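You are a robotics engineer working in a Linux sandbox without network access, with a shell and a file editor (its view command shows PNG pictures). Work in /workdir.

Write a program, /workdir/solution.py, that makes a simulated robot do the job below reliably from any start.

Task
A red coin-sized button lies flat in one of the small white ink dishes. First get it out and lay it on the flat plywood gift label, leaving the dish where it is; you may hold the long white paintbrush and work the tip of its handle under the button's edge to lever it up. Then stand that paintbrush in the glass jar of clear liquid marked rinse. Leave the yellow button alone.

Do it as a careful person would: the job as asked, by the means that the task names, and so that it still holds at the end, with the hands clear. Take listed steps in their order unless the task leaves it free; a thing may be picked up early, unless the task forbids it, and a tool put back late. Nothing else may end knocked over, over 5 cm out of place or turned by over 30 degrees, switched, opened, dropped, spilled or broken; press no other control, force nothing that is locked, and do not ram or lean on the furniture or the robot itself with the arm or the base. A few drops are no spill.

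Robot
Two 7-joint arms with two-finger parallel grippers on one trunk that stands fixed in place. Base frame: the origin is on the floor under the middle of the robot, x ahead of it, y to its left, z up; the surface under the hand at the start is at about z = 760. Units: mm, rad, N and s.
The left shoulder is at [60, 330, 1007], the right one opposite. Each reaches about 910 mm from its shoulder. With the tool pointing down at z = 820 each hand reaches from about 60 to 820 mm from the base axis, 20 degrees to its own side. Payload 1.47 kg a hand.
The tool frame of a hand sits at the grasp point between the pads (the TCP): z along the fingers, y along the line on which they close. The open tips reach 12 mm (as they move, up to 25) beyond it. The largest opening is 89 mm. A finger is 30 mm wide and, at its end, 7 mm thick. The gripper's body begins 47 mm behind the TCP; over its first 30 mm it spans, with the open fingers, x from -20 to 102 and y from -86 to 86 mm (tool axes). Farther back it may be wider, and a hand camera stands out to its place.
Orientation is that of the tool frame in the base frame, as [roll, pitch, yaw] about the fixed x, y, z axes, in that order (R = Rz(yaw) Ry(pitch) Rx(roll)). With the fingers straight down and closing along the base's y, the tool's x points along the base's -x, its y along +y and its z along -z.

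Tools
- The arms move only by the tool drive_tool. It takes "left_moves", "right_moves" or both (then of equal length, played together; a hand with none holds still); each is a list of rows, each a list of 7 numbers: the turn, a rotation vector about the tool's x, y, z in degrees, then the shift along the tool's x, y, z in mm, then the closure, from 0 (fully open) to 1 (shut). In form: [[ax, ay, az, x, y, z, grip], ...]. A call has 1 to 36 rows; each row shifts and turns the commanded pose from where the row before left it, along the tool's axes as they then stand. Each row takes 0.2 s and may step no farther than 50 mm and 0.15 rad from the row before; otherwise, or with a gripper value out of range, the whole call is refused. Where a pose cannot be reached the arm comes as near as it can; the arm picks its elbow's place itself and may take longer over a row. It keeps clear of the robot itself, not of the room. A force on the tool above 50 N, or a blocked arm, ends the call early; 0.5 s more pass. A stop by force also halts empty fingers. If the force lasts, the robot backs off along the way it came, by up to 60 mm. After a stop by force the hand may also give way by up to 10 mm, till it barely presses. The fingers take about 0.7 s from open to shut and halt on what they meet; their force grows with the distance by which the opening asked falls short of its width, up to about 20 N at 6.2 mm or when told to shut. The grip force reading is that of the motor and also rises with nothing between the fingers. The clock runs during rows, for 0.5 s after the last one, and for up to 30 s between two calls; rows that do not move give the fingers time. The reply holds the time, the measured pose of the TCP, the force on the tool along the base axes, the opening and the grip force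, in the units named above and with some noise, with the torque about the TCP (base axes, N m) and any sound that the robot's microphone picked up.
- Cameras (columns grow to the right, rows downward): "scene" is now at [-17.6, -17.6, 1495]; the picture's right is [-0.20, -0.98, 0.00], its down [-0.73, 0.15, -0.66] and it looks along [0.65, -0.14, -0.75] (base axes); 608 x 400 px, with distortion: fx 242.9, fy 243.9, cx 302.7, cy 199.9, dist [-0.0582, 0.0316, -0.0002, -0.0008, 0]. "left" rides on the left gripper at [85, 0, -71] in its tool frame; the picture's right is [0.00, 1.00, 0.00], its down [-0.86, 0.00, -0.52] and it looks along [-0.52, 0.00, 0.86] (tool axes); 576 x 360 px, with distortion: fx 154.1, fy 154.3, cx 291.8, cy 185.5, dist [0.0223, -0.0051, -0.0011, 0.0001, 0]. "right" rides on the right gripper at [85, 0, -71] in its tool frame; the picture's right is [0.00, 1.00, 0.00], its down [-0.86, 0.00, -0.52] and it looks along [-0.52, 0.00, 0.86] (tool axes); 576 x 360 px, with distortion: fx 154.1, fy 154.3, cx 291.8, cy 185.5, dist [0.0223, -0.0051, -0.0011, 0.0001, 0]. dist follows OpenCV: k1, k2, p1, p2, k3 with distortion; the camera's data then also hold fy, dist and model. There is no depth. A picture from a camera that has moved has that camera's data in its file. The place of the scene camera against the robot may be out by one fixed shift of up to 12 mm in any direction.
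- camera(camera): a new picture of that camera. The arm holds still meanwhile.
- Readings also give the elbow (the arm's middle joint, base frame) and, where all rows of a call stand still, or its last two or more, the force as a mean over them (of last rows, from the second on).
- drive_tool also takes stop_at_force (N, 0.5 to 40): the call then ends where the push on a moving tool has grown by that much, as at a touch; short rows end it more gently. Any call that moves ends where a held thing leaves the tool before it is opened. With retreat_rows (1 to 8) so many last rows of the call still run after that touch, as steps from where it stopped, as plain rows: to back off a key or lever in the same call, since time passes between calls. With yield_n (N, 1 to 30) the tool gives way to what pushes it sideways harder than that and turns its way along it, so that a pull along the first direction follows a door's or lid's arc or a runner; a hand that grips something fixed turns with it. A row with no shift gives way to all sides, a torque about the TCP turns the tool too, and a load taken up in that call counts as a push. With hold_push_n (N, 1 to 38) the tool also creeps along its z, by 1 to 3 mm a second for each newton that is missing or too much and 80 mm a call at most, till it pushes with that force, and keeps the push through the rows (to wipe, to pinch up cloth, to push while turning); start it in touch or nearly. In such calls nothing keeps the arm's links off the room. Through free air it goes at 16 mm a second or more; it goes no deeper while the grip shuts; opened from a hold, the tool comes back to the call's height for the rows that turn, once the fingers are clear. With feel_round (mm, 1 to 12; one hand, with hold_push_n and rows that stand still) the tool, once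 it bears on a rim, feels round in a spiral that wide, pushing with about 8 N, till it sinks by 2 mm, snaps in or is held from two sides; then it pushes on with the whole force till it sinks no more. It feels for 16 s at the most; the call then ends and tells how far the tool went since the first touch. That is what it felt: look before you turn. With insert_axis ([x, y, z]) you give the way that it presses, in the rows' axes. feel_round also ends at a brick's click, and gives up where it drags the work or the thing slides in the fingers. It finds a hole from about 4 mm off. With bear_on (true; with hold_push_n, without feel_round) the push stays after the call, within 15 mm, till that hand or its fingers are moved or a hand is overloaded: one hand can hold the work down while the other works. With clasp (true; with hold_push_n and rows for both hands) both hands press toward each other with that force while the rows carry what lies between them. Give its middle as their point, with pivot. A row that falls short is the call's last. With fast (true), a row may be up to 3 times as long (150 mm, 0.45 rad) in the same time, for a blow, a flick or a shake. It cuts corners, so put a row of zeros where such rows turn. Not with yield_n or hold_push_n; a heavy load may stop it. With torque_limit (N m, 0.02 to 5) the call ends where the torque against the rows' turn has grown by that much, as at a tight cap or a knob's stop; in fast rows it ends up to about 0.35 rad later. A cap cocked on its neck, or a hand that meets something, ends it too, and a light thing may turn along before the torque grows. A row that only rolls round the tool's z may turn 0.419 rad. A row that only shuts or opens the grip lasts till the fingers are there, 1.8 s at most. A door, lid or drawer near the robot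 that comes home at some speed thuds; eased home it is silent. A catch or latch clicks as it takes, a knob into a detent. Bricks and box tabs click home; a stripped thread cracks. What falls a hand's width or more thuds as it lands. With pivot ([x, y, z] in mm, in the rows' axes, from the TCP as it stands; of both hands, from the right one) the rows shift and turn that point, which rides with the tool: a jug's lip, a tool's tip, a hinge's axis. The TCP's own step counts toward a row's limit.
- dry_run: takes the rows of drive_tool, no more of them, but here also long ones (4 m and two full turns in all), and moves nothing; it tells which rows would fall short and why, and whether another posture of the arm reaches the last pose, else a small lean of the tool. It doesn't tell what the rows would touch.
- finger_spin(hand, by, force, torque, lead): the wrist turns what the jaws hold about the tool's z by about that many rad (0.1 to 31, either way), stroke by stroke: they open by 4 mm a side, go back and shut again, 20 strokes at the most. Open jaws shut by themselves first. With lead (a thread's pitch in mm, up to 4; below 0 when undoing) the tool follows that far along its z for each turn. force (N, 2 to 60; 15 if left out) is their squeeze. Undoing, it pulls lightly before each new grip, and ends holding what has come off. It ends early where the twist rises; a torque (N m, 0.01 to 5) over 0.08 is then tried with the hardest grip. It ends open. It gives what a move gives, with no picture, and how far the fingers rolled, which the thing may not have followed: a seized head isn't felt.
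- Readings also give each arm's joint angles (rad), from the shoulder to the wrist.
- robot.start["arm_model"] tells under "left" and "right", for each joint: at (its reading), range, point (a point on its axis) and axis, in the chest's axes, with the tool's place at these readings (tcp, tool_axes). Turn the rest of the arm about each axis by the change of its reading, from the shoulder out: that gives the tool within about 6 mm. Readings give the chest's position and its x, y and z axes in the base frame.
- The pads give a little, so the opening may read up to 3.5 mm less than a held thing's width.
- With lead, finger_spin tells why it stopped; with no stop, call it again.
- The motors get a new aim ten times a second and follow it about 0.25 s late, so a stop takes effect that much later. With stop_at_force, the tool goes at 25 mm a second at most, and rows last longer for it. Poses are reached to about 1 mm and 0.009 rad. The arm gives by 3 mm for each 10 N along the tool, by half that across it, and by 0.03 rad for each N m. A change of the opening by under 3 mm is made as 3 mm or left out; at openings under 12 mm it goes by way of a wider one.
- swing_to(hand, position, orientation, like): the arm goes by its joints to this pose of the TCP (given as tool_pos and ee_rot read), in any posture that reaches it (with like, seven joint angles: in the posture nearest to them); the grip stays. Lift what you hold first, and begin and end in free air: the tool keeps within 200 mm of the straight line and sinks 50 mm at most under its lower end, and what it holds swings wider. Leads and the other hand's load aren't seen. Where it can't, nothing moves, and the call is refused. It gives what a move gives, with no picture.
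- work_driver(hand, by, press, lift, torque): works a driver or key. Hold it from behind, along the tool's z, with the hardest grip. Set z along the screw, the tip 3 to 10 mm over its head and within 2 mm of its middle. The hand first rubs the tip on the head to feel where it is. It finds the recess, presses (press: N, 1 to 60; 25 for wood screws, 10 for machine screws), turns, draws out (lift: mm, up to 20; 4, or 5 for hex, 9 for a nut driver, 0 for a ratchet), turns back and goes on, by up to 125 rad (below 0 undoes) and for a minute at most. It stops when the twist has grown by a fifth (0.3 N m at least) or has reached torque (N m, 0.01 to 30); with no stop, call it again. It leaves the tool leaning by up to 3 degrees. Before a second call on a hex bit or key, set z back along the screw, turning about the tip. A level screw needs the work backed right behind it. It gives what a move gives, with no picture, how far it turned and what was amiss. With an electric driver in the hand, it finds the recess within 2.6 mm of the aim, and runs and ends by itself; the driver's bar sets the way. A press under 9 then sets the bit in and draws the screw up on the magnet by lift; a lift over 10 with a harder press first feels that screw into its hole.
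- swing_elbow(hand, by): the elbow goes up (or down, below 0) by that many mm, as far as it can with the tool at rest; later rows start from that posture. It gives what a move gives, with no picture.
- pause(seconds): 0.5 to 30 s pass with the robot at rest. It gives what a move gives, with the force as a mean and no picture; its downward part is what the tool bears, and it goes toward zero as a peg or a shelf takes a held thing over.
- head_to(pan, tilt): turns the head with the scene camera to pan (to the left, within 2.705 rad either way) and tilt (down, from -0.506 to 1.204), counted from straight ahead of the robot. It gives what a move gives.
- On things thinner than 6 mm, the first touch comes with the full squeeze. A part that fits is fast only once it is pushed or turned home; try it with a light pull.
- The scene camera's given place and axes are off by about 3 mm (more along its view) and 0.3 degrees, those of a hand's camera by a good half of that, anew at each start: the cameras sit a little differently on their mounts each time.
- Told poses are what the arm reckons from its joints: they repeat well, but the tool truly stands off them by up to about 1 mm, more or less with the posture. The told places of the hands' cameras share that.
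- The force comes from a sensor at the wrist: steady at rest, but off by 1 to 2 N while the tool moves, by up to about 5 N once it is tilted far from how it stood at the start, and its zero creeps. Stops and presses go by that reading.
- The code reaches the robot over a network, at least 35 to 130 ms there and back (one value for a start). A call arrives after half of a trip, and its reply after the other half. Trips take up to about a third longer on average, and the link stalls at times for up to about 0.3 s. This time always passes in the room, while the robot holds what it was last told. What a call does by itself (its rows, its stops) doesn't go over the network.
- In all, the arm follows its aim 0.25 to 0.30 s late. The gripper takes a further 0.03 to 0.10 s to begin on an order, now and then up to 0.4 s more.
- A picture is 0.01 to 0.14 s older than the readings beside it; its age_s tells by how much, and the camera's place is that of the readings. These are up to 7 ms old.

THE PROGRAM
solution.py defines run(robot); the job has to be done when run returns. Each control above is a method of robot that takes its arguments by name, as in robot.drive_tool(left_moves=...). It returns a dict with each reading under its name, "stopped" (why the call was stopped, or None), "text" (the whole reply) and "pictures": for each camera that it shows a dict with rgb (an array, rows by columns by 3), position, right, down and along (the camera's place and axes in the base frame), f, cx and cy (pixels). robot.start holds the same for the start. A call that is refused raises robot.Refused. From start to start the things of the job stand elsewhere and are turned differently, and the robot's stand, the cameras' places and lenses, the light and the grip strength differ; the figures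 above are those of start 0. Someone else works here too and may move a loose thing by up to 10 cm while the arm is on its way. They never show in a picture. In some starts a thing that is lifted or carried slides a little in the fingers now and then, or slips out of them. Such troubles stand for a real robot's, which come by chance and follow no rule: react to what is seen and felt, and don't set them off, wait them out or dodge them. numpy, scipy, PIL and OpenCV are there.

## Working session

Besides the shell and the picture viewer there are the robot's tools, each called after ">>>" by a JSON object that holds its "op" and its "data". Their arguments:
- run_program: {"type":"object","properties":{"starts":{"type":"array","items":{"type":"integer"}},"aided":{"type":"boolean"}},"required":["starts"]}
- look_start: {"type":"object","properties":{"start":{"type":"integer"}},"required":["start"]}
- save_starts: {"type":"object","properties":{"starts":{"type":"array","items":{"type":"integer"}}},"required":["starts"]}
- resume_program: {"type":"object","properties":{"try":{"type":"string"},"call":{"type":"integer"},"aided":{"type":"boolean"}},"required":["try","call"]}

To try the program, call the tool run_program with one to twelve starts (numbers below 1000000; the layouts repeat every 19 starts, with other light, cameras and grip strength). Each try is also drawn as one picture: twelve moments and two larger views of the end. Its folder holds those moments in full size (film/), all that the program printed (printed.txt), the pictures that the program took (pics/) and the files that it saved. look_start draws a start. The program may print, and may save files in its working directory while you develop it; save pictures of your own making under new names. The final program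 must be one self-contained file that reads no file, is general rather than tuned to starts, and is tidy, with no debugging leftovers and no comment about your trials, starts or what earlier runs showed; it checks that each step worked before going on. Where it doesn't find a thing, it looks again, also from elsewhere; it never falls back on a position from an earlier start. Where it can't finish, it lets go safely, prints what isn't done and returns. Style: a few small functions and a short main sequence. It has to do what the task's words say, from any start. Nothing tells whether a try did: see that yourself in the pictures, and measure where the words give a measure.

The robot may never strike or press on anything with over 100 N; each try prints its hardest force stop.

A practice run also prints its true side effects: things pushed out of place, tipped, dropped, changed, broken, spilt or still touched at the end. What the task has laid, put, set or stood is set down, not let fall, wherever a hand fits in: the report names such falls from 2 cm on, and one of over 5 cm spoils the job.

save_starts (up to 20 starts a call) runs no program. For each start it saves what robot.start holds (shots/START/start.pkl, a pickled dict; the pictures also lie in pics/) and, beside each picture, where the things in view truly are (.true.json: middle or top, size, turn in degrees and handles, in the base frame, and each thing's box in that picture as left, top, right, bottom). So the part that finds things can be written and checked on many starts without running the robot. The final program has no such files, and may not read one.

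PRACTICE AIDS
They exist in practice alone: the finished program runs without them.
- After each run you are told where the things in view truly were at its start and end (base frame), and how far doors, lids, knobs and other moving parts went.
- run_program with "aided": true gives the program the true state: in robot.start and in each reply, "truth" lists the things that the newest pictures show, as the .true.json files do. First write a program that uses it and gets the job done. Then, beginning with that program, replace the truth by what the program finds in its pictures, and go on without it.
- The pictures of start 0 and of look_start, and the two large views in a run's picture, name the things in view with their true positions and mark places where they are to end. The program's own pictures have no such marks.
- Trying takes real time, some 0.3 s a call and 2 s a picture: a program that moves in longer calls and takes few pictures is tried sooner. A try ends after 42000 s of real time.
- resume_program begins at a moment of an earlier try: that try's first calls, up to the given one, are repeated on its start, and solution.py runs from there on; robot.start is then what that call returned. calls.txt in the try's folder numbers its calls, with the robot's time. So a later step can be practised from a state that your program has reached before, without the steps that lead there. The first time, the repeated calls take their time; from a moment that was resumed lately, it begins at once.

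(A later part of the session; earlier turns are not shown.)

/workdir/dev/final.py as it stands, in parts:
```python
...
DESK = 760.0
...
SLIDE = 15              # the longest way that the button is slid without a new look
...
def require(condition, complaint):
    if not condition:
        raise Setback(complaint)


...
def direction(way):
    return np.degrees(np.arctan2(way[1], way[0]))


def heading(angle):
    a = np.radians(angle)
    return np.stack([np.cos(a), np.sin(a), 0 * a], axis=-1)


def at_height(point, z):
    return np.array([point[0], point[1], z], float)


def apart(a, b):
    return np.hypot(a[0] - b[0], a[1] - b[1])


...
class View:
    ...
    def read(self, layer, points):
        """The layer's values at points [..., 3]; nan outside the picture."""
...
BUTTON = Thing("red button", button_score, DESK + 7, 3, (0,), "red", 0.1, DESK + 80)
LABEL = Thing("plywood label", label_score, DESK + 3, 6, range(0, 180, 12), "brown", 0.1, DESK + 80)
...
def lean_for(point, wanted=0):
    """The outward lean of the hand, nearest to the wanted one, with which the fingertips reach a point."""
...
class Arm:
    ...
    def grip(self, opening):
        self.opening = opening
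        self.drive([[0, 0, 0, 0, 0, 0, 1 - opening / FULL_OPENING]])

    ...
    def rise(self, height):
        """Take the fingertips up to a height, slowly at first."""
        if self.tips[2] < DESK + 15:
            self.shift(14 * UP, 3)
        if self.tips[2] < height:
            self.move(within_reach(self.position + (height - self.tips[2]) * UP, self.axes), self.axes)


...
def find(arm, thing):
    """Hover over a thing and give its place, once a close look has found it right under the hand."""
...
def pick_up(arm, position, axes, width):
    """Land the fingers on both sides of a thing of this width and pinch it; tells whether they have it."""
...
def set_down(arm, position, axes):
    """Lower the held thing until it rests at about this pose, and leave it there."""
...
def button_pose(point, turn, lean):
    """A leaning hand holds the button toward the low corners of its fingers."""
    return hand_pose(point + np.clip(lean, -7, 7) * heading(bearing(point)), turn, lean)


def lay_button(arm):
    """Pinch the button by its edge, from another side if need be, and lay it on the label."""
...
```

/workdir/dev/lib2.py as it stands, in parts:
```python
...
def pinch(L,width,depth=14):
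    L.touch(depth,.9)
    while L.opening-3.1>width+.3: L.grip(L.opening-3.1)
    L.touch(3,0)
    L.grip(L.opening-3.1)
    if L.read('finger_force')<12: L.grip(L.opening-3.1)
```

```bash
cd /workdir && cat dev/final.py && cat dev/mk.sh && cat dev/stress.py
```

```text
"""Lay the red button on the plywood label, then stand the white brush in the rinse jar.

The left hand does the job and finds things with its own camera. Lengths are in mm, angles in degrees.
"""
from collections import namedtuple
from contextlib import suppress

import cv2
import numpy as np
from scipy.ndimage import map_coordinates
from scipy.spatial.transform import Rotation

DESK = 760.0
UP = np.array([0.0, 0.0, 1.0])
CLEAR = DESK + 255      # height of the fingertips for wide looks, above everything
STATIONS = [(540, 15, 30), (340, 220, 15), (380, -20, 30), (540, -140, 30), (460, 220, 30), (380, 300, 0)]  # x, y, lean
TIP = 25.0              # how far the nearly shut fingertips reach beyond the TCP
FULL_OPENING = 89.0
SHOULDER = np.array([60.0, 330.0, 1007.0])
STRETCH = (190, 644)    # the span from shoulder to wrist that the elbow allows
MATCH = 0.42            # the least score that counts as having seen a thing
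SLIDE = 15              # the longest way that the button is slid without a new look
ATTEMPTS = 8


class Setback(Exception):
    """A step did not work."""


def require(condition, complaint):
    if not condition:
        raise Setback(complaint)


# ---------------------------------------------------------------- geometry

def rotation(roll, pitch, yaw):
    return Rotation.from_euler("xyz", [roll, pitch, yaw], degrees=True).as_matrix()


def wrap(angle):
    return (angle + 180) % 360 - 180


def direction(way):
    return np.degrees(np.arctan2(way[1], way[0]))


def heading(angle):
    a = np.radians(angle)
    return np.stack([np.cos(a), np.sin(a), 0 * a], axis=-1)


def at_height(point, z):
    return np.array([point[0], point[1], z], float)


def apart(a, b):
    return np.hypot(a[0] - b[0], a[1] - b[1])


def ring(radius, count=12):
    return radius * heading(np.arange(count) * 360 / count)


def grid(*ranges):
    return np.stack(np.meshgrid(*ranges, indexing="ij"), axis=-1).reshape(-1, len(ranges))


def placed(at, axis, shape):
    """A flat shape's points (along, across), laid out at each of many poses: [pose, point, 3]."""
    return at[:, None] + np.asarray(shape, float) @ np.stack([axis, np.cross(UP, axis)], axis=1)


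# ---------------------------------------------------------------- seeing

class View:
    """A picture, balanced on the white desk, whose layers can be read at points of the base frame."""

    def __init__(self, picture, shift=0):
        self.camera, self.origin = picture, np.array(picture["position"]) + shift
        rgb = picture["rgb"].astype(np.float32)
        pixels = rgb[:len(rgb) // 2].reshape(-1, 3)
        level = pixels.sum(axis=1)
        white = np.median(pixels[level >= np.percentile(level, 60)], axis=0)
        r, g, b = cv2.split(cv2.GaussianBlur(rgb, (0, 0), 0.6) / white)
        self.layers = {
            "light": g,
            "dark": np.clip(0.6 - g, 0, None),
            "red": (r - g - abs(g - b)) / (r + 0.1),
            "tan": np.clip(1 - np.hypot(g / (r + 0.01) - 0.87, b / (r + 0.01) - 0.68) / 0.25, 0, 1),
            "brown": r - b,
            "pink": r - g,
            "glass": np.clip(g - r, -0.04, 0.12) * (g > 0.45),
        }

    def read(self, layer, points):
        """The layer's values at points [..., 3]; nan outside the picture."""
        c = self.camera
        x, y, z = ((points - self.origin).reshape(-1, 3) @ np.c_[c["right"], c["down"], c["along"]]).T
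        z = np.where(z > 0.4 * np.hypot(x, y), z, np.nan)
        x, y = x / z, y / z
        k1, k2, p1, p2, k3 = c["dist"]
        rr = x * x + y * y
        k = 1 + rr * (k1 + rr * (k2 + rr * k3))
        u = c["cx"] + c["f"] * (x * k + 2 * p1 * x * y + p2 * (rr + 2 * x * x))
        v = c["cy"] + c["fy"] * (y * k + 2 * p2 * x * y + p1 * (rr + 2 * y * y))
        values = map_coordinates(self.layers[layer], np.nan_to_num([v, u], nan=-9), order=1, cval=np.nan)
        return values.reshape(points.shape[:-1])


def rank(values, share):
    """A quantile over the points of each pose; unseen points count as 0."""
    return np.sort(np.nan_to_num(values), axis=1)[:, round(share * (values.shape[1] - 1))]


def peak(poses, scores, share):
    """The middle of the poses that reach this share of the best score."""
    weights = np.clip(scores - share * scores.max(), 0, None) + 1e-12
    return weights @ poses / weights.sum()


def button_score(view, at, axis):
    """A red disc with no red around it."""
    inside, outside = (view.read("red", at[:, None] + ring(r)) for r in (8.5, 15.5))
    return (rank(inside, 0.1) - rank(outside, 0.9)) / 0.4


def label_score(view, at, axis):
    """A rectangle of plywood with no plywood around it."""
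    edge = np.r_[grid([-0.7, -0.35, 0, 0.35, 0.7], [-1, 1]), grid([-1, 1], [-0.3, 0.3])]
    inside, outside = (view.read("tan", placed(at, axis, edge * size)) for size in ((39, 19), (52, 32)))
    return rank(inside, 0.15) - rank(outside, 0.95)


def jar_score(view, at, axis):
    """A greenish rim above a greenish disc of liquid."""
    rim, beyond = (view.read("glass", at[:, None] + ring(r, 24) + 65 * UP) for r in (31.3, 37))
    liquid, around = (view.read("glass", at[:, None] + ring(r) + 28 * UP) for r in (25, 52))
    return np.clip(rank(rim - beyond, 0.35) / 0.02, 0, None) * np.clip((rank(liquid, 0.45) - rank(around, 0.6)) / 0.03, 0, 1)


def dish_score(view, at, axis):
    """A white rim around a darker pool."""
    rim, pool = (view.read("light", at[:, None] + ring(r, 24)) for r in (37.5, 32.5))
    return rank(rim - pool, 0.25) / 0.3


def brush_score(view, at, axis):
    """A white handle, a black ferrule with its middle at the pose, and brown bristles, along axis."""
    def along(layer, places, side=0):
        return view.read(layer, placed(at, axis, [(x, side) for x in places]))
    head = (-17, -8, 0, 8, 17, 27, 35)
    handle = rank(along("light", (-24, -35, -50, -70)), 0)
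    sides = np.minimum(rank(along("light", head, 9), 0.6), rank(along("light", head, -9), 0.6))
    contrast = np.minimum(handle, sides) - along("light", head).max(axis=1)
    bristles = along("brown", (25, 29, 33)).mean(axis=1) - along("brown", (-12, 0, 12)).mean(axis=1).clip(-0.02)
    return np.nan_to_num(np.minimum(contrast, 3 * bristles)) / 0.6


# A thing is sought at its height, on a grid of steps and yaws, where its layer exceeds the cue.
# The fingertips stand at hover for a close look at it, and when they carry it.
Thing = namedtuple("Thing", "name score height step yaws layer cue hover")
BUTTON = Thing("red button", button_score, DESK + 7, 3, (0,), "red", 0.1, DESK + 80)
LABEL = Thing("plywood label", label_score, DESK + 3, 6, range(0, 180, 12), "brown", 0.1, DESK + 80)
JAR = Thing("rinse jar", jar_score, DESK, 3, (0,), "light", 0, DESK + 115)
BRUSH = Thing("white brush", brush_score, DESK + 8, 2.5, range(0, 360, 6), "dark", 0.1, DESK + 115)
DISH = Thing("ink dish", dish_score, DESK + 15, 1.5, (0,), "light", 0, None)
Sighting = namedtuple("Sighting", "at yaw score")


def detect(view, thing, centre, span):
    """The best match for a thing on the desk within span of centre."""
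    def scores(poses):
        return thing.score(view, np.c_[poses[:, :2], np.full(len(poses), thing.height)], heading(poses[:, 2]))
    steps = np.arange(-span, span + 1, thing.step)
    spots = grid(centre[0] + steps, centre[1] + steps, [thing.height])
    spots = spots[(spots[:, 0] > 200) & (spots[:, 0] < 880) & (view.read(thing.layer, spots) > thing.cue)]
    if not len(spots):
        return Sighting(centre, 0, 0)
    layers = [np.c_[spots[:, :2], np.full(len(spots), yaw)] for yaw in thing.yaws]
    best = np.concatenate(layers)[np.concatenate([scores(poses) for poses in layers]).argmax()]
    fine = np.linspace(-2, 2, 17)
    poses = best + grid(fine * thing.step, fine * thing.step, fine * 3 if len(thing.yaws) > 1 else [0])
    match = scores(poses)
    x, y, yaw = peak(poses, match, 0.75)
    return Sighting(np.array([x, y, thing.height]), yaw, match.max())


def camera_error(view, position, axes):
    """How far the hand camera sits from its told place (tool axes), by the outline of the open fingertips."""
    outline = np.array([(16, 51, z, 0, 1, 0) for z in (-3, 0, 3, 6)] + [(16, y, 8.8, 0, 0, 1) for y in (47, 48, 49, 50)])
    points, outward = np.hsplit(np.r_[outline, outline * [1, -1, 1, 1, -1, 1]], 2)
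    shifts = grid(*[np.arange(-7, 7.1, 0.4)] * 3)
    inner, outer = (view.read("dark", position + (points + side * outward - shifts[:, None]) @ axes.T) for side in (-1, 1))
    return peak(shifts, (inner - outer).mean(axis=1), 0.92)


def brush_in_hand(arm):
    """The held brush's tip (tool axes) and its pitch away from the palm, by the three edges along its head."""
    view = arm.view()
    poses = grid(np.arange(-30, 30, 0.25), np.arange(-30, 40, 0.5))

    def point(poses, along, radius=0):
        axis, back = (heading(poses[..., 1] + turn)[..., [0, 2, 1]] for turn in (0, -90))
        return np.array([0, 0, 21.5]) + (poses[..., :1] + along) * axis + radius * back

    def edge(layer, along, radius):
        before, after = (view.read(layer, arm.position + point(poses, along + d, radius) @ arm.axes.T) for d in (-1.5, 1.5))
        return np.clip(np.nan_to_num(after - before), 0, None)
    match = np.sqrt(edge("dark", 42, 4.5) * edge("brown", 82, 4.5)) * (0.3 + edge("light", 106.5, 0))
    require(match.max() > 0.1, "the brush sits badly in the hand")
    best = peak(poses, match, 0.8)
    return point(best, 106), best[1]


# ---------------------------------------------------------------- moving

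def bearing(point):
    return direction(point - SHOULDER)


def stretch(position, axes):
    """The span from shoulder to wrist that a pose needs. A pose is (position of the TCP, tool axes)."""
    span = position - 247 * axes[:, 2] - SHOULDER
    along = span @ axes[:, 2]
    return np.hypot(along, np.linalg.norm(span - along * axes[:, 2]) - 76)


def within_reach(position, axes):
    return position - max(0, stretch(position, axes) - STRETCH[1]) * heading(bearing(position))


def lean_for(point, wanted=0):
    """The outward lean of the hand, nearest to the wanted one, with which the fingertips reach a point."""
    for lean in sorted(np.arange(-30, 60, 0.5), key=lambda lean: abs(lean - wanted)):
        axes = rotation(180, -lean, bearing(point))
        if STRETCH[0] < stretch(point - TIP * axes[:, 2], axes) < STRETCH[1] - 1:
            return lean
    raise Setback("a place is out of reach")


def hand_pose(point, turn=0, lean=0):
    """The fingertips at a point, with the camera on the far side of the hand or turned away from there."""
    axes = rotation(0, -lean_for(point, lean), bearing(point)) @ rotation(180, 0, turn)
    return point - TIP * axes[:, 2], axes


class Arm:
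    """The left arm with its gripper and camera."""

    def __init__(self, robot):
        self.robot, self.reply = robot, robot.start
        self.opening = FULL_OPENING
        self.taken_at = None    # the pose at which the thing in the hand was picked up
        self.seen = {}          # where each thing was last known to be
        self.camera_error = camera_error(View(robot.start["pictures"]["left"]), self.position, self.axes)

    @property
    def position(self):
        return np.array(self.reply["left_tool_pos"])

    @property
    def axes(self):
        return rotation(*np.degrees(self.reply["left_ee_rot"]))

    @property
    def tips(self):
        return self.position + TIP * self.axes[:, 2]

    @property
    def width(self):
        return self.reply["left_gripper_width"]

    def squeezes(self, force):
        return self.reply["left_finger_force"] > force and self.width > 3

    def view(self):
        return View(self.robot.camera(camera="left")["pictures"]["left"], self.axes @ self.camera_error)

    def rows(self, position, axes, step=30):
        """Rows to a pose that keep within reach and turn the wrist the way its range allows."""
        def angles(position, axes, twist):
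            roll, pitch, yaw = Rotation.from_matrix(axes).as_euler("xyz", degrees=True)
            middle = bearing(position) + twist
            return np.array([roll % 360, pitch, middle + wrap(yaw - middle)])
        start = angles(self.position, self.axes, np.degrees(self.reply["left_joint angles"][6]))
        swing, way = angles(position, axes, 0) - start, position - self.position
        count = int(max(np.linalg.norm(way) / step, abs(swing).sum() / 8)) + 1
        rows, here, frame = [], self.position, self.axes
        for share in np.arange(1, count + 1) / count:
            turned = rotation(*(start + share * swing))
            there = within_reach(self.position + share * way, turned) if share < 1 else position
            turn = Rotation.from_matrix(frame.T @ turned).as_rotvec(degrees=True)
            rows.append(np.r_[turn, frame.T @ (there - here), 1 - self.opening / FULL_OPENING].tolist())
            here, frame = there, turned
        return rows

    def drive(self, rows, **options):
        self.reply = self.robot.drive_tool(left_moves=rows, **options)
        if self.taken_at is not None and not self.squeezes(4) and self.width < self.opening + 1:
            self.taken_at = None
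            raise Setback("the held thing slipped out")

    def move(self, position, axes, step=30, **options):
        """Head for a pose; tells whether the way was free."""
        rows = self.rows(position, axes, step)
        for first in range(0, len(rows), 36):
            self.drive(rows[first:first + 36], **options)
            if self.reply["stopped"]:
                return False
        return True

    def go(self, position, axes):
        require(self.move(position, axes) and np.linalg.norm(self.position - position) < 10, "the arm fell short")

    def shift(self, by, step=30, **options):
        return self.move(self.position + by, self.axes, step, **options)

    def grip(self, opening):
        self.opening = opening
        self.drive([[0, 0, 0, 0, 0, 0, 1 - opening / FULL_OPENING]])

    def touch(self, depth):
        """Sink slowly until the hand meets something."""
        self.shift(-depth * UP, 0.6, stop_at_force=1.5)

    def land(self, position, axes):
        """Come down on a pose from above, and go on from there until the hand meets something."""
        self.go(position + 60 * UP, axes)
        if self.move(position, axes, 5, stop_at_force=4):
            self.touch(20)

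    def rise(self, height):
        """Take the fingertips up to a height, slowly at first."""
        if self.tips[2] < DESK + 15:
            self.shift(14 * UP, 3)
        if self.tips[2] < height:
            self.move(within_reach(self.position + (height - self.tips[2]) * UP, self.axes), self.axes)


# ---------------------------------------------------------------- finding, picking up and setting down

def look_pose(thing, sighting):
    """The hand above a thing: over the brush's balance point, and beside the jar, which a held brush would hide."""
    point = at_height(sighting.at, thing.hover)
    if thing is BRUSH:
        point -= 60 * heading(sighting.yaw)
        return hand_pose(point, np.clip(wrap(sighting.yaw - bearing(point)), -165, 165))
    return hand_pose(point + (70 if thing is JAR else 0) * heading(bearing(point) + 90))


def candidates(arm, thing):
    """Where a thing may be: where it was last, then whatever is most like it from each station."""
    if thing in arm.seen:
        yield arm.seen[thing]
    for x, y, lean in STATIONS:
        arm.go(*hand_pose(np.array([x, y, CLEAR]), lean=lean))
        yield detect(arm.view(), thing, (x, y), 450)


def find(arm, thing):
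    """Hover over a thing and give its place, once a close look has found it right under the hand."""
    for sighting in candidates(arm, thing):
        for _ in range(4):
            if sighting.score < MATCH:
                break
            arm.go(*look_pose(thing, sighting))
            expected, sighting = sighting, detect(arm.view(), thing, sighting.at, 130)
            if sighting.score >= MATCH and apart(sighting.at, expected.at) < 12:
                arm.seen[thing] = sighting
                return sighting
    raise Setback(f"the {thing.name} was not found")


def pick_up(arm, position, axes, width):
    """Land the fingers on both sides of a thing of this width and pinch it; tells whether they have it."""
    arm.land(position, axes)
    surface = arm.position[2]
    # The fingers close in small steps and just clear of the surface, so that they drag no dish along.
    for _ in range(3):
        if arm.position[2] < surface + 0.65:
            arm.shift((surface + 0.9 - arm.position[2]) * UP)
    while arm.opening - 3.1 > width + 0.3 and not arm.squeezes(4):
        arm.grip(arm.opening - 3.1)
    arm.touch(3)
    while arm.opening > width - 5 and not arm.squeezes(12):
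        arm.grip(arm.opening - 3.1)
    if arm.squeezes(12) and abs(arm.width - width) < 3.5:
        arm.taken_at = arm.position, arm.axes
    else:
        arm.grip(arm.width + 4)
    return arm.taken_at is not None


def let_go(arm):
    arm.taken_at = None
    arm.grip(arm.width + 2.7)


def set_down(arm, position, axes):
    """Lower the held thing until it rests at about this pose, and leave it there."""
    arm.land(position + 10 * UP, axes)
    let_go(arm)
    arm.shift(UP)
    arm.grip(arm.opening + 3.5)
    arm.rise(BUTTON.hover)


def withdraw(arm):
    """Put back what the hand still holds, and take the hand up clear of everything."""
    with suppress(Setback, arm.robot.Refused):
        if arm.taken_at is not None:
            position, axes = arm.taken_at
            arm.rise(DESK + 200)
            arm.go(within_reach(position + 120 * UP, axes), axes)
            set_down(arm, position, axes)
    with suppress(Setback, arm.robot.Refused):
        arm.rise(CLEAR)


# ---------------------------------------------------------------- the button

def walls(view, button):
    """Points on a dish's wall near the button, or else on the pink stamping platform if that stands beside it."""
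    dish = detect(view, DISH, button, 75)
    if dish.score >= MATCH:
        return dish.at + ring(35, 72)
    around = at_height(button, DESK + 16) + np.concatenate([ring(radius, 36) for radius in (21, 25, 29)])
    pink = view.read("pink", around) > 0.18
    return around[pink & (pink.mean() < 0.5)]


def footprint(sighting, along, across):
    return placed(sighting.at[None], heading(sighting.yaw)[None], grid(along, across))[0]


def room(spot, obstacles):
    return np.hypot(*(obstacles - spot)[:, :2].T).min()


def roomier_spot(spot, obstacles):
    """The spot itself if the fingers have room round a button there, or else a short way on toward more room."""
    if room(spot, obstacles) < 31:
        for _ in range(SLIDE):
            if room(spot, obstacles) < 34.3:
                spot = max(spot + ring(1, 36), key=lambda step: room(step, obstacles))
    return spot


def slide(arm, button, way):
    """Drag the button along under the shut fingertips, which keep inside its outline at the back and the sides."""
    turn = wrap(2 * (direction(way) - bearing(button))) / 2
    arm.grip(0)
    arm.land(*hand_pose(at_height(button + 7 * heading(direction(way)), DESK + 20), turn))
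    if arm.tips[2] < DESK + 13:
        arm.shift(way, 2, hold_push_n=2)
    arm.rise(BUTTON.hover)


def free_button(arm, misses):
    """Find the button; slide it on while something is in the fingers' way, or was at a missed pinch."""
    label, jar = find(arm, LABEL), find(arm, JAR)
    plywood = footprint(label, range(-45, 46, 2), range(-25, 26, 2))
    for _ in range(6):
        brush = footprint(find(arm, BRUSH), range(-182, 45, 3), [0])
        button = goal = find(arm, BUTTON).at
        obstacles = np.r_[brush, jar.at + ring(36, 72), walls(arm.view(), button)]
        if room(button, plywood) > 2:
            obstacles = np.r_[obstacles, plywood]
        if any(apart(button, miss) < SLIDE for miss in misses):
            goal = button + SLIDE * heading(direction(label.at - button))
        goal = roomier_spot(goal, obstacles)
        if apart(goal, button) < 2.5:
            return button
        slide(arm, button, goal - button)
    return find(arm, BUTTON).at


def button_pose(point, turn, lean):
    """A leaning hand holds the button toward the low corners of its fingers."""
    return hand_pose(point + np.clip(lean, -7, 7) * heading(bearing(point)), turn, lean)


def lay_button(arm):
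    """Pinch the button by its edge, from another side if need be, and lay it on the label."""
    misses = []
    for turn in (0, 0, 90):
        button = at_height(free_button(arm, misses), DESK + 18)
        lean = lean_for(button)
        arm.grip(31)
        picked = pick_up(arm, *button_pose(button, turn, lean), 24)
        arm.rise(BUTTON.hover)
        if picked:
            label = arm.seen[BUTTON] = find(arm, LABEL)
            set_down(arm, *button_pose(label.at, turn, lean))
            require(apart(find(arm, LABEL).at, find(arm, BUTTON).at) < 13, "the button does not lie on the label")
            return
        misses.append(button)
    raise Setback("the button could not be picked up")


# ---------------------------------------------------------------- the brush

def jar_poses(jar, tip, pitch, roll, azimuth):
    """The poses with the held brush, bristles down and slanting toward azimuth, above the jar and in it."""
    axes = rotation(180 + roll, 57, azimuth) @ rotation(0, pitch, 0)
    return [(jar + out * heading(azimuth) + up * UP - axes @ tip, axes) for out, up in ((3, 90), (20, 8))]


def jar_approach(arm, jar, tip, pitch):
    """The roll and azimuth for the brush that suit the arm best."""
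    def strain(way):
        stretches = [stretch(*pose) for pose in jar_poses(jar, tip, pitch, *way)]
        return abs(way[0]) + 0.2 * abs(abs(way[1] - bearing(jar)) - 90) + 5 * max(0, max(stretches) - 620)
    for way in sorted(grid(range(-60, 61, 20), bearing(jar) + np.arange(-140, 141, 20)), key=strain)[:20]:
        rows = arm.rows(*jar_poses(jar, tip, pitch, *way)[0])
        if "short" not in arm.robot.dry_run(left_moves=rows[:36])["text"]:
            return way
    raise Setback("the jar is out of reach")


def brush_stands(view, jar, azimuth):
    """Whether the black ferrule shows in the mouth of the jar."""
    mouth = placed((jar + 53 * UP)[None], heading(azimuth)[None], grid(range(-14, 1, 2), range(-6, 7)))
    return rank(view.read("dark", mouth), 0.95)[0] > 0.2


def stand_brush(arm):
    """Take the brush at its balance point, lower its bristles to the jar's floor and let it lean on the rim."""
    arm.grip(26.5)
    position, axes = look_pose(BRUSH, find(arm, BRUSH))
    require(pick_up(arm, position + (DESK + 18 - BRUSH.hover) * UP, axes, 10), "the brush could not be picked up")
    arm.rise(BRUSH.hover)
    jar = find(arm, JAR).at
    roll, azimuth = jar_approach(arm, jar, *brush_in_hand(arm))
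    for _ in range(2):
        above, inside = jar_poses(jar, *brush_in_hand(arm), roll, azimuth)
        arm.go(*above)
    arm.move(*inside, 8, stop_at_force=3)
    require(arm.position[2] < inside[0][2] + 15, "the brush did not go into the jar")
    let_go(arm)
    arm.grip(30)
    arm.shift(-70 * arm.axes[:, 2])
    require(brush_stands(arm.view(), jar, azimuth), "the brush does not stand in the jar")


# ---------------------------------------------------------------- the job

def achieve(step, arm):
    """Try a step until it has worked; tells whether it has."""
    for _ in range(ATTEMPTS):
        try:
            step(arm)
            return True
        except (Setback, arm.robot.Refused) as setback:
            print(f"Setback: {setback}.")
            withdraw(arm)
    return False


def run(robot):
    arm = Arm(robot)
    robot.swing_to(hand="right", position=[200, -600, 1080], orientation=[np.pi, 0, np.pi / 2],
                   like=robot.start["right_joint angles"])
    if not achieve(lay_button, arm):
        print("Not done: the button is not on the label, and the brush is not in the jar.")
    elif not achieve(stand_brush, arm):
        print("Not done: the brush is not in the jar.")
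    withdraw(arm)
cd /workdir; cat dev/final.py dev/shim.py $1 > solution.py; python3 -c "import solution"


# ======== stress harness
def put_button(arm, spot, dire, drop=None):
    button = at_height(free_button(arm, []), DESK + 18); lean = lean_for(button)
    arm.grip(31); require(pick_up(arm, *button_pose(button, 0, lean), 24), 'miss'); arm.rise(BUTTON.hover)
    spot = at_height(spot, DESK + 3); turn = (dire - bearing(spot) + 90) % 180 - 90
    if drop:
        arm.go(*button_pose(spot + 70 * UP, turn, lean)); arm.go(*button_pose(at_height(spot, DESK + drop), turn, lean)); let_go(arm)
    else: set_down(arm, *button_pose(spot, turn, lean))
def drop_brush(arm, how):
    arm.grip(26.5)
    position, axes = look_pose(BRUSH, find(arm, BRUSH))
    assert pick_up(arm, position + (DESK + 18 - BRUSH.hover) * UP, axes, 10); arm.rise(BRUSH.hover)
    jar = arm.seen[JAR].at
    if how == 'look': find(arm, JAR)
    elif how in ('above', 'tilted'):
        find(arm, JAR); b = brush_in_hand(arm); way = jar_approach(arm, jar, *b)
        arm.go(*jar_poses(jar + (how == 'tilted') * np.array([60, 60, 0]), *b, *way)[0])
    else: arm.go(*hand_pose(at_height(how, BRUSH.hover), how[2]))
    arm.taken_at = None; arm.grip(20); arm.robot.r.pause(seconds=1); log('DROPPED'); withdraw(arm); note(arm.robot.camera(camera='scene'))
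def run(robot):
    robot = Spy(robot); arm = Arm(robot)
    robot.swing_to(hand="right", position=[200, -600, 1080], orientation=[np.pi, 0, np.pi / 2], like=robot.start["right_joint angles"])
    label, jar, dish = find(arm, LABEL), find(arm, JAR).at, find(arm, BUTTON).at
    key = min(CASES, key=lambda k: apart(k, label.at))
    place, how = CASES[key](label, jar, dish)
    log('CASE', key, place, how)
    achieve(lambda arm: put_button(arm, *place), arm); withdraw(arm); log('PLACED')
    ok = achieve(lay_button, arm)
    if ok and how is not None:
        drop_brush(arm, how); ok = achieve(stand_brush, arm)
    withdraw(arm); note(robot.camera(camera='scene')); log('END', ok, T)
CASES = {
    (304, 13): lambda l, j, d: ((d + 52 * heading(227), 137, 20), None),
    (314, -16): lambda l, j, d: ((d + [-130, 102 - 13, 0], 90, 19), None),
    (311, 58): lambda l, j, d: ((d + [-152, 0, 0], 0, 8), None),
    (343, 89): lambda l, j, d: ((l.at + 39 * heading(l.yaw + 90), 0, 8), None),
    (498, 74): lambda l, j, d: ((l.at + 49 * heading(l.yaw) + 10 * heading(l.yaw + 90), 0, 8), None),
    (449, -19): lambda l, j, d: ((l.at + 38 * heading(l.yaw) + 19 * heading(l.yaw + 90), 0, 8), None),
    (334, 182): lambda l, j, d: ((d + [-80, 84, 0], 0, 8), None),
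}
```

```bash
cd /workdir && cp dev/final.py dev/final_r014.py && python3 - <<'E'
s=open('dev/final.py').read()
def rep(a,b):
    global s
    assert s.count(a)==1,a
    s=s.replace(a,b)
rep("ATTEMPTS = 8","ATTEMPTS = 12")
rep("""        self.seen = {}          # where each thing was last known to be
""","""        self.seen = {}          # where each thing was last known to be
        self.pinches = []       # where the fingers have gone for the button so far
""")
rep('''def free_button(arm, misses):
    """Find the button; slide it on while something is in the fingers' way, or was at a missed pinch."""''',
'''def free_button(arm):
    """Find the button; slide it on while something is in the fingers' way, or a pinch there has not held."""''')
rep('''            obstacles = np.r_[obstacles, plywood]
        if any(apart(button, miss) < SLIDE for miss in misses):
            goal = button + SLIDE * heading(direction(label.at - button))
''','''            obstacles = np.r_[obstacles, plywood]
            if sum(apart(button, pinch) < SLIDE for pinch in arm.pinches) > 1:
                goal = button + SLIDE * heading(direction(label.at - button))
''')
a=s.index('def lay_button(arm):'); b=s.index('# ---------------------------------------------------------------- the brush')
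s=s[:a]+'''def lay_button(arm):
    """Pinch the button by its edge, now and then from another side, and lay it on the label."""
    button = at_height(free_button(arm), DESK + 18)
    arm.pinches.append(button)
    lean = lean_for(button)
    turn = 90 if lean == 0 and len(arm.pinches) % 3 == 0 else 0
    arm.grip(31)
    require(pick_up(arm, *button_pose(button, turn, lean), 24), "the button could not be picked up")
    arm.rise(BUTTON.hover)
    label = arm.seen[BUTTON] = find(arm, LABEL)
    set_down(arm, *button_pose(label.at, turn, lean))
    require(apart(find(arm, LABEL).at, find(arm, BUTTON).at) < 13, "the button does not lie on the label")


'''+s[b:]
s=s.replace("or a pinch there has not held.","or pinches there have not held.")
open('dev/final.py','w').write(s)
t=open('dev/stress.py').read().replace("free_button(arm, [])","free_button(arm)")
open('dev/stress.py','w').write(t)
E
cat dev/shim.py; cat dev/lg.sh dev/pl.sh; sh dev/mk.sh; wc -l solution.py
```

```text
# ======== dev shim
import json, inspect
NAMES={'red two-hole button':'btn','white filbert brush':'brush','plywood gift label':'label','rinse jar':'jar','dish of thinned peach ink':'dish','yellow two-hole button':'yel'}
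T={}; LOOKS=[]
np.set_printoptions(precision=1,suppress=True,linewidth=250)
def log(*a):
    with open('log.txt','a') as f: print(*a,file=f)
def note(rep):
    ch=[]
    for o in rep.get('truth',[]):
        n=NAMES.get(o['name'])
        if n:
            v=([int(x) for x in o['centre']],int(o['yaw']),o['tilt'])
            if T.get(n)!=v: ch.append(f'{n}{v}')
            T[n]=v
    if ch: log('      T',*ch)
def where(): return '/'.join([f.function for f in inspect.stack(0)[2:] if f.function in FUNCS][::-1][-3:])
FUNCS={k for k,v in list(globals().items()) if callable(v)}|{'rise','touch','grip','land'}
FUNCS-={'run','require','achieve','stand_brush','lay_button'}
class Spy:
    def __init__(s,robot): s.r=robot; s.Refused=robot.Refused; s.start=robot.start; s.n=0; s.last=robot.start; note(robot.start)
    def drive_tool(s,**kw):
        r=s.r.drive_tool(**kw); s.n+=1; side='left' if 'left_moves' in kw else 'right'
        if side=='left': s.last=r
        snd=[l for l in r['text'].split('\n') if 'sound' in l or 'hear' in l]
        st=r['stopped'] or ''; st='TOUCH' if 'force on the tool changed' in st else st[:70]
        log(s.n,r['time_s'],where(),np.array(r[side+'_tool_pos']),np.degrees(r[side+'_ee_rot']).round().astype(int),'w',r[side+'_gripper_width'],r[side+'_finger_force'],'F',np.array(r[side+'_ft_force']),st,*snd)
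        note(r); return r
    def camera(s,**kw):
        r=s.r.camera(**kw); s.n+=1; note(r); l=s.last
        LOOKS.append(dict(tag=where(),n=s.n,truth=dict(T),pos=l['left_tool_pos'],R=rotation(*np.degrees(l['left_ee_rot'])).tolist(),w=l['left_gripper_width'],cal=CALS[0].tolist(),q=l['left_joint angles'])); json.dump(LOOKS,open('looks.json','w'))
        return r
    def swing_to(s,**kw):
        r=s.r.swing_to(**kw); s.n+=1; log(s.n,r['time_s'],'swing',r['right_tool_pos'],r['right_elbow'],r['right_joint angles']); return r
    def dry_run(s,**kw):
        r=s.r.dry_run(**kw); s.n+=1; log(s.n,'dry',r['text'][:14]+r['text'][-150:].split('(')[-1] if 'short' in r['text'] else 'ok'); return r
CALS=[]
_ce=camera_error
def camera_error(*a):
    CALS.append(_ce(*a)); log('cal',CALS[-1]); return CALS[-1]
_det=detect
def detect(view,thing,centre,span):
    s=_det(view,thing,centre,span); n={BUTTON.name:'btn',LABEL.name:'label',JAR.name:'jar',BRUSH.name:'brush',DISH.name:'dish'}[thing.name]; e=''
    if n in T:
        g=np.array(T[n][0])+(68.5*heading(T[n][1]-90) if n=='brush' else 0); e=np.array(s.at[:2])-g[:2]
    LOOKS[-1].update(thing=n,span=span); json.dump(LOOKS,open('looks.json','w'))
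    log('   SEE',n,span,round(s.score,2),np.array(s.at[:2]),round(s.yaw),'err',e); return s
_bih=brush_in_hand
def brush_in_hand(arm):
    r=_bih(arm); log('   HAND',r[0],round(r[1],1)); return r
_req=require
def require(c,m):
    if not c: log('!!! SETBACK',m)
    _req(c,m)
_run=run
def run(robot):
    _run(Spy(robot))
    note(robot.camera(camera='scene')); log('END',T)
sed 's/  */ /g; s/\[ /[/g; s/ \]/]/g; s/\.\([] ]\)/\1/g; s/stand_brush\///; s/lay_button\///' /workdir/runs/$1/log.txt | cut -c1-140
sh /workdir/dev/lg.sh $1 | sed -n "/${2:-PLACED}/,\$p" | python3 -c "
import sys,re
T={};out=[]
for s in sys.stdin:
    if s.startswith(' T'):
        for n,p in re.findall(r'(\w+)\((\[.*?\])',s):
            if n in T and n!='btn' and T[n]!=p: out.append(n+p)
            T[n]=p
    elif 'the held' in s or 'limit' in s: out.append('SLIP@'+s.split()[0])
    elif 'SETBACK' in s: out.append('\n'+s.strip())
    elif re.search('land(/touch)? .*TOUCH',s): out.append('\n'+s.split()[0]+' '+('slide' if 'slide' in s else 'set' if 'set_down' in s else 'pinch')+' '+' '.join(re.findall(r'\[.*?\]',s)[:2])+' btn'+T.get('btn',''))
    elif s.startswith('END'): out.append('\n'+s[:60])
print(' '.join(out).replace(', ',','))"
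627 solution.py
```

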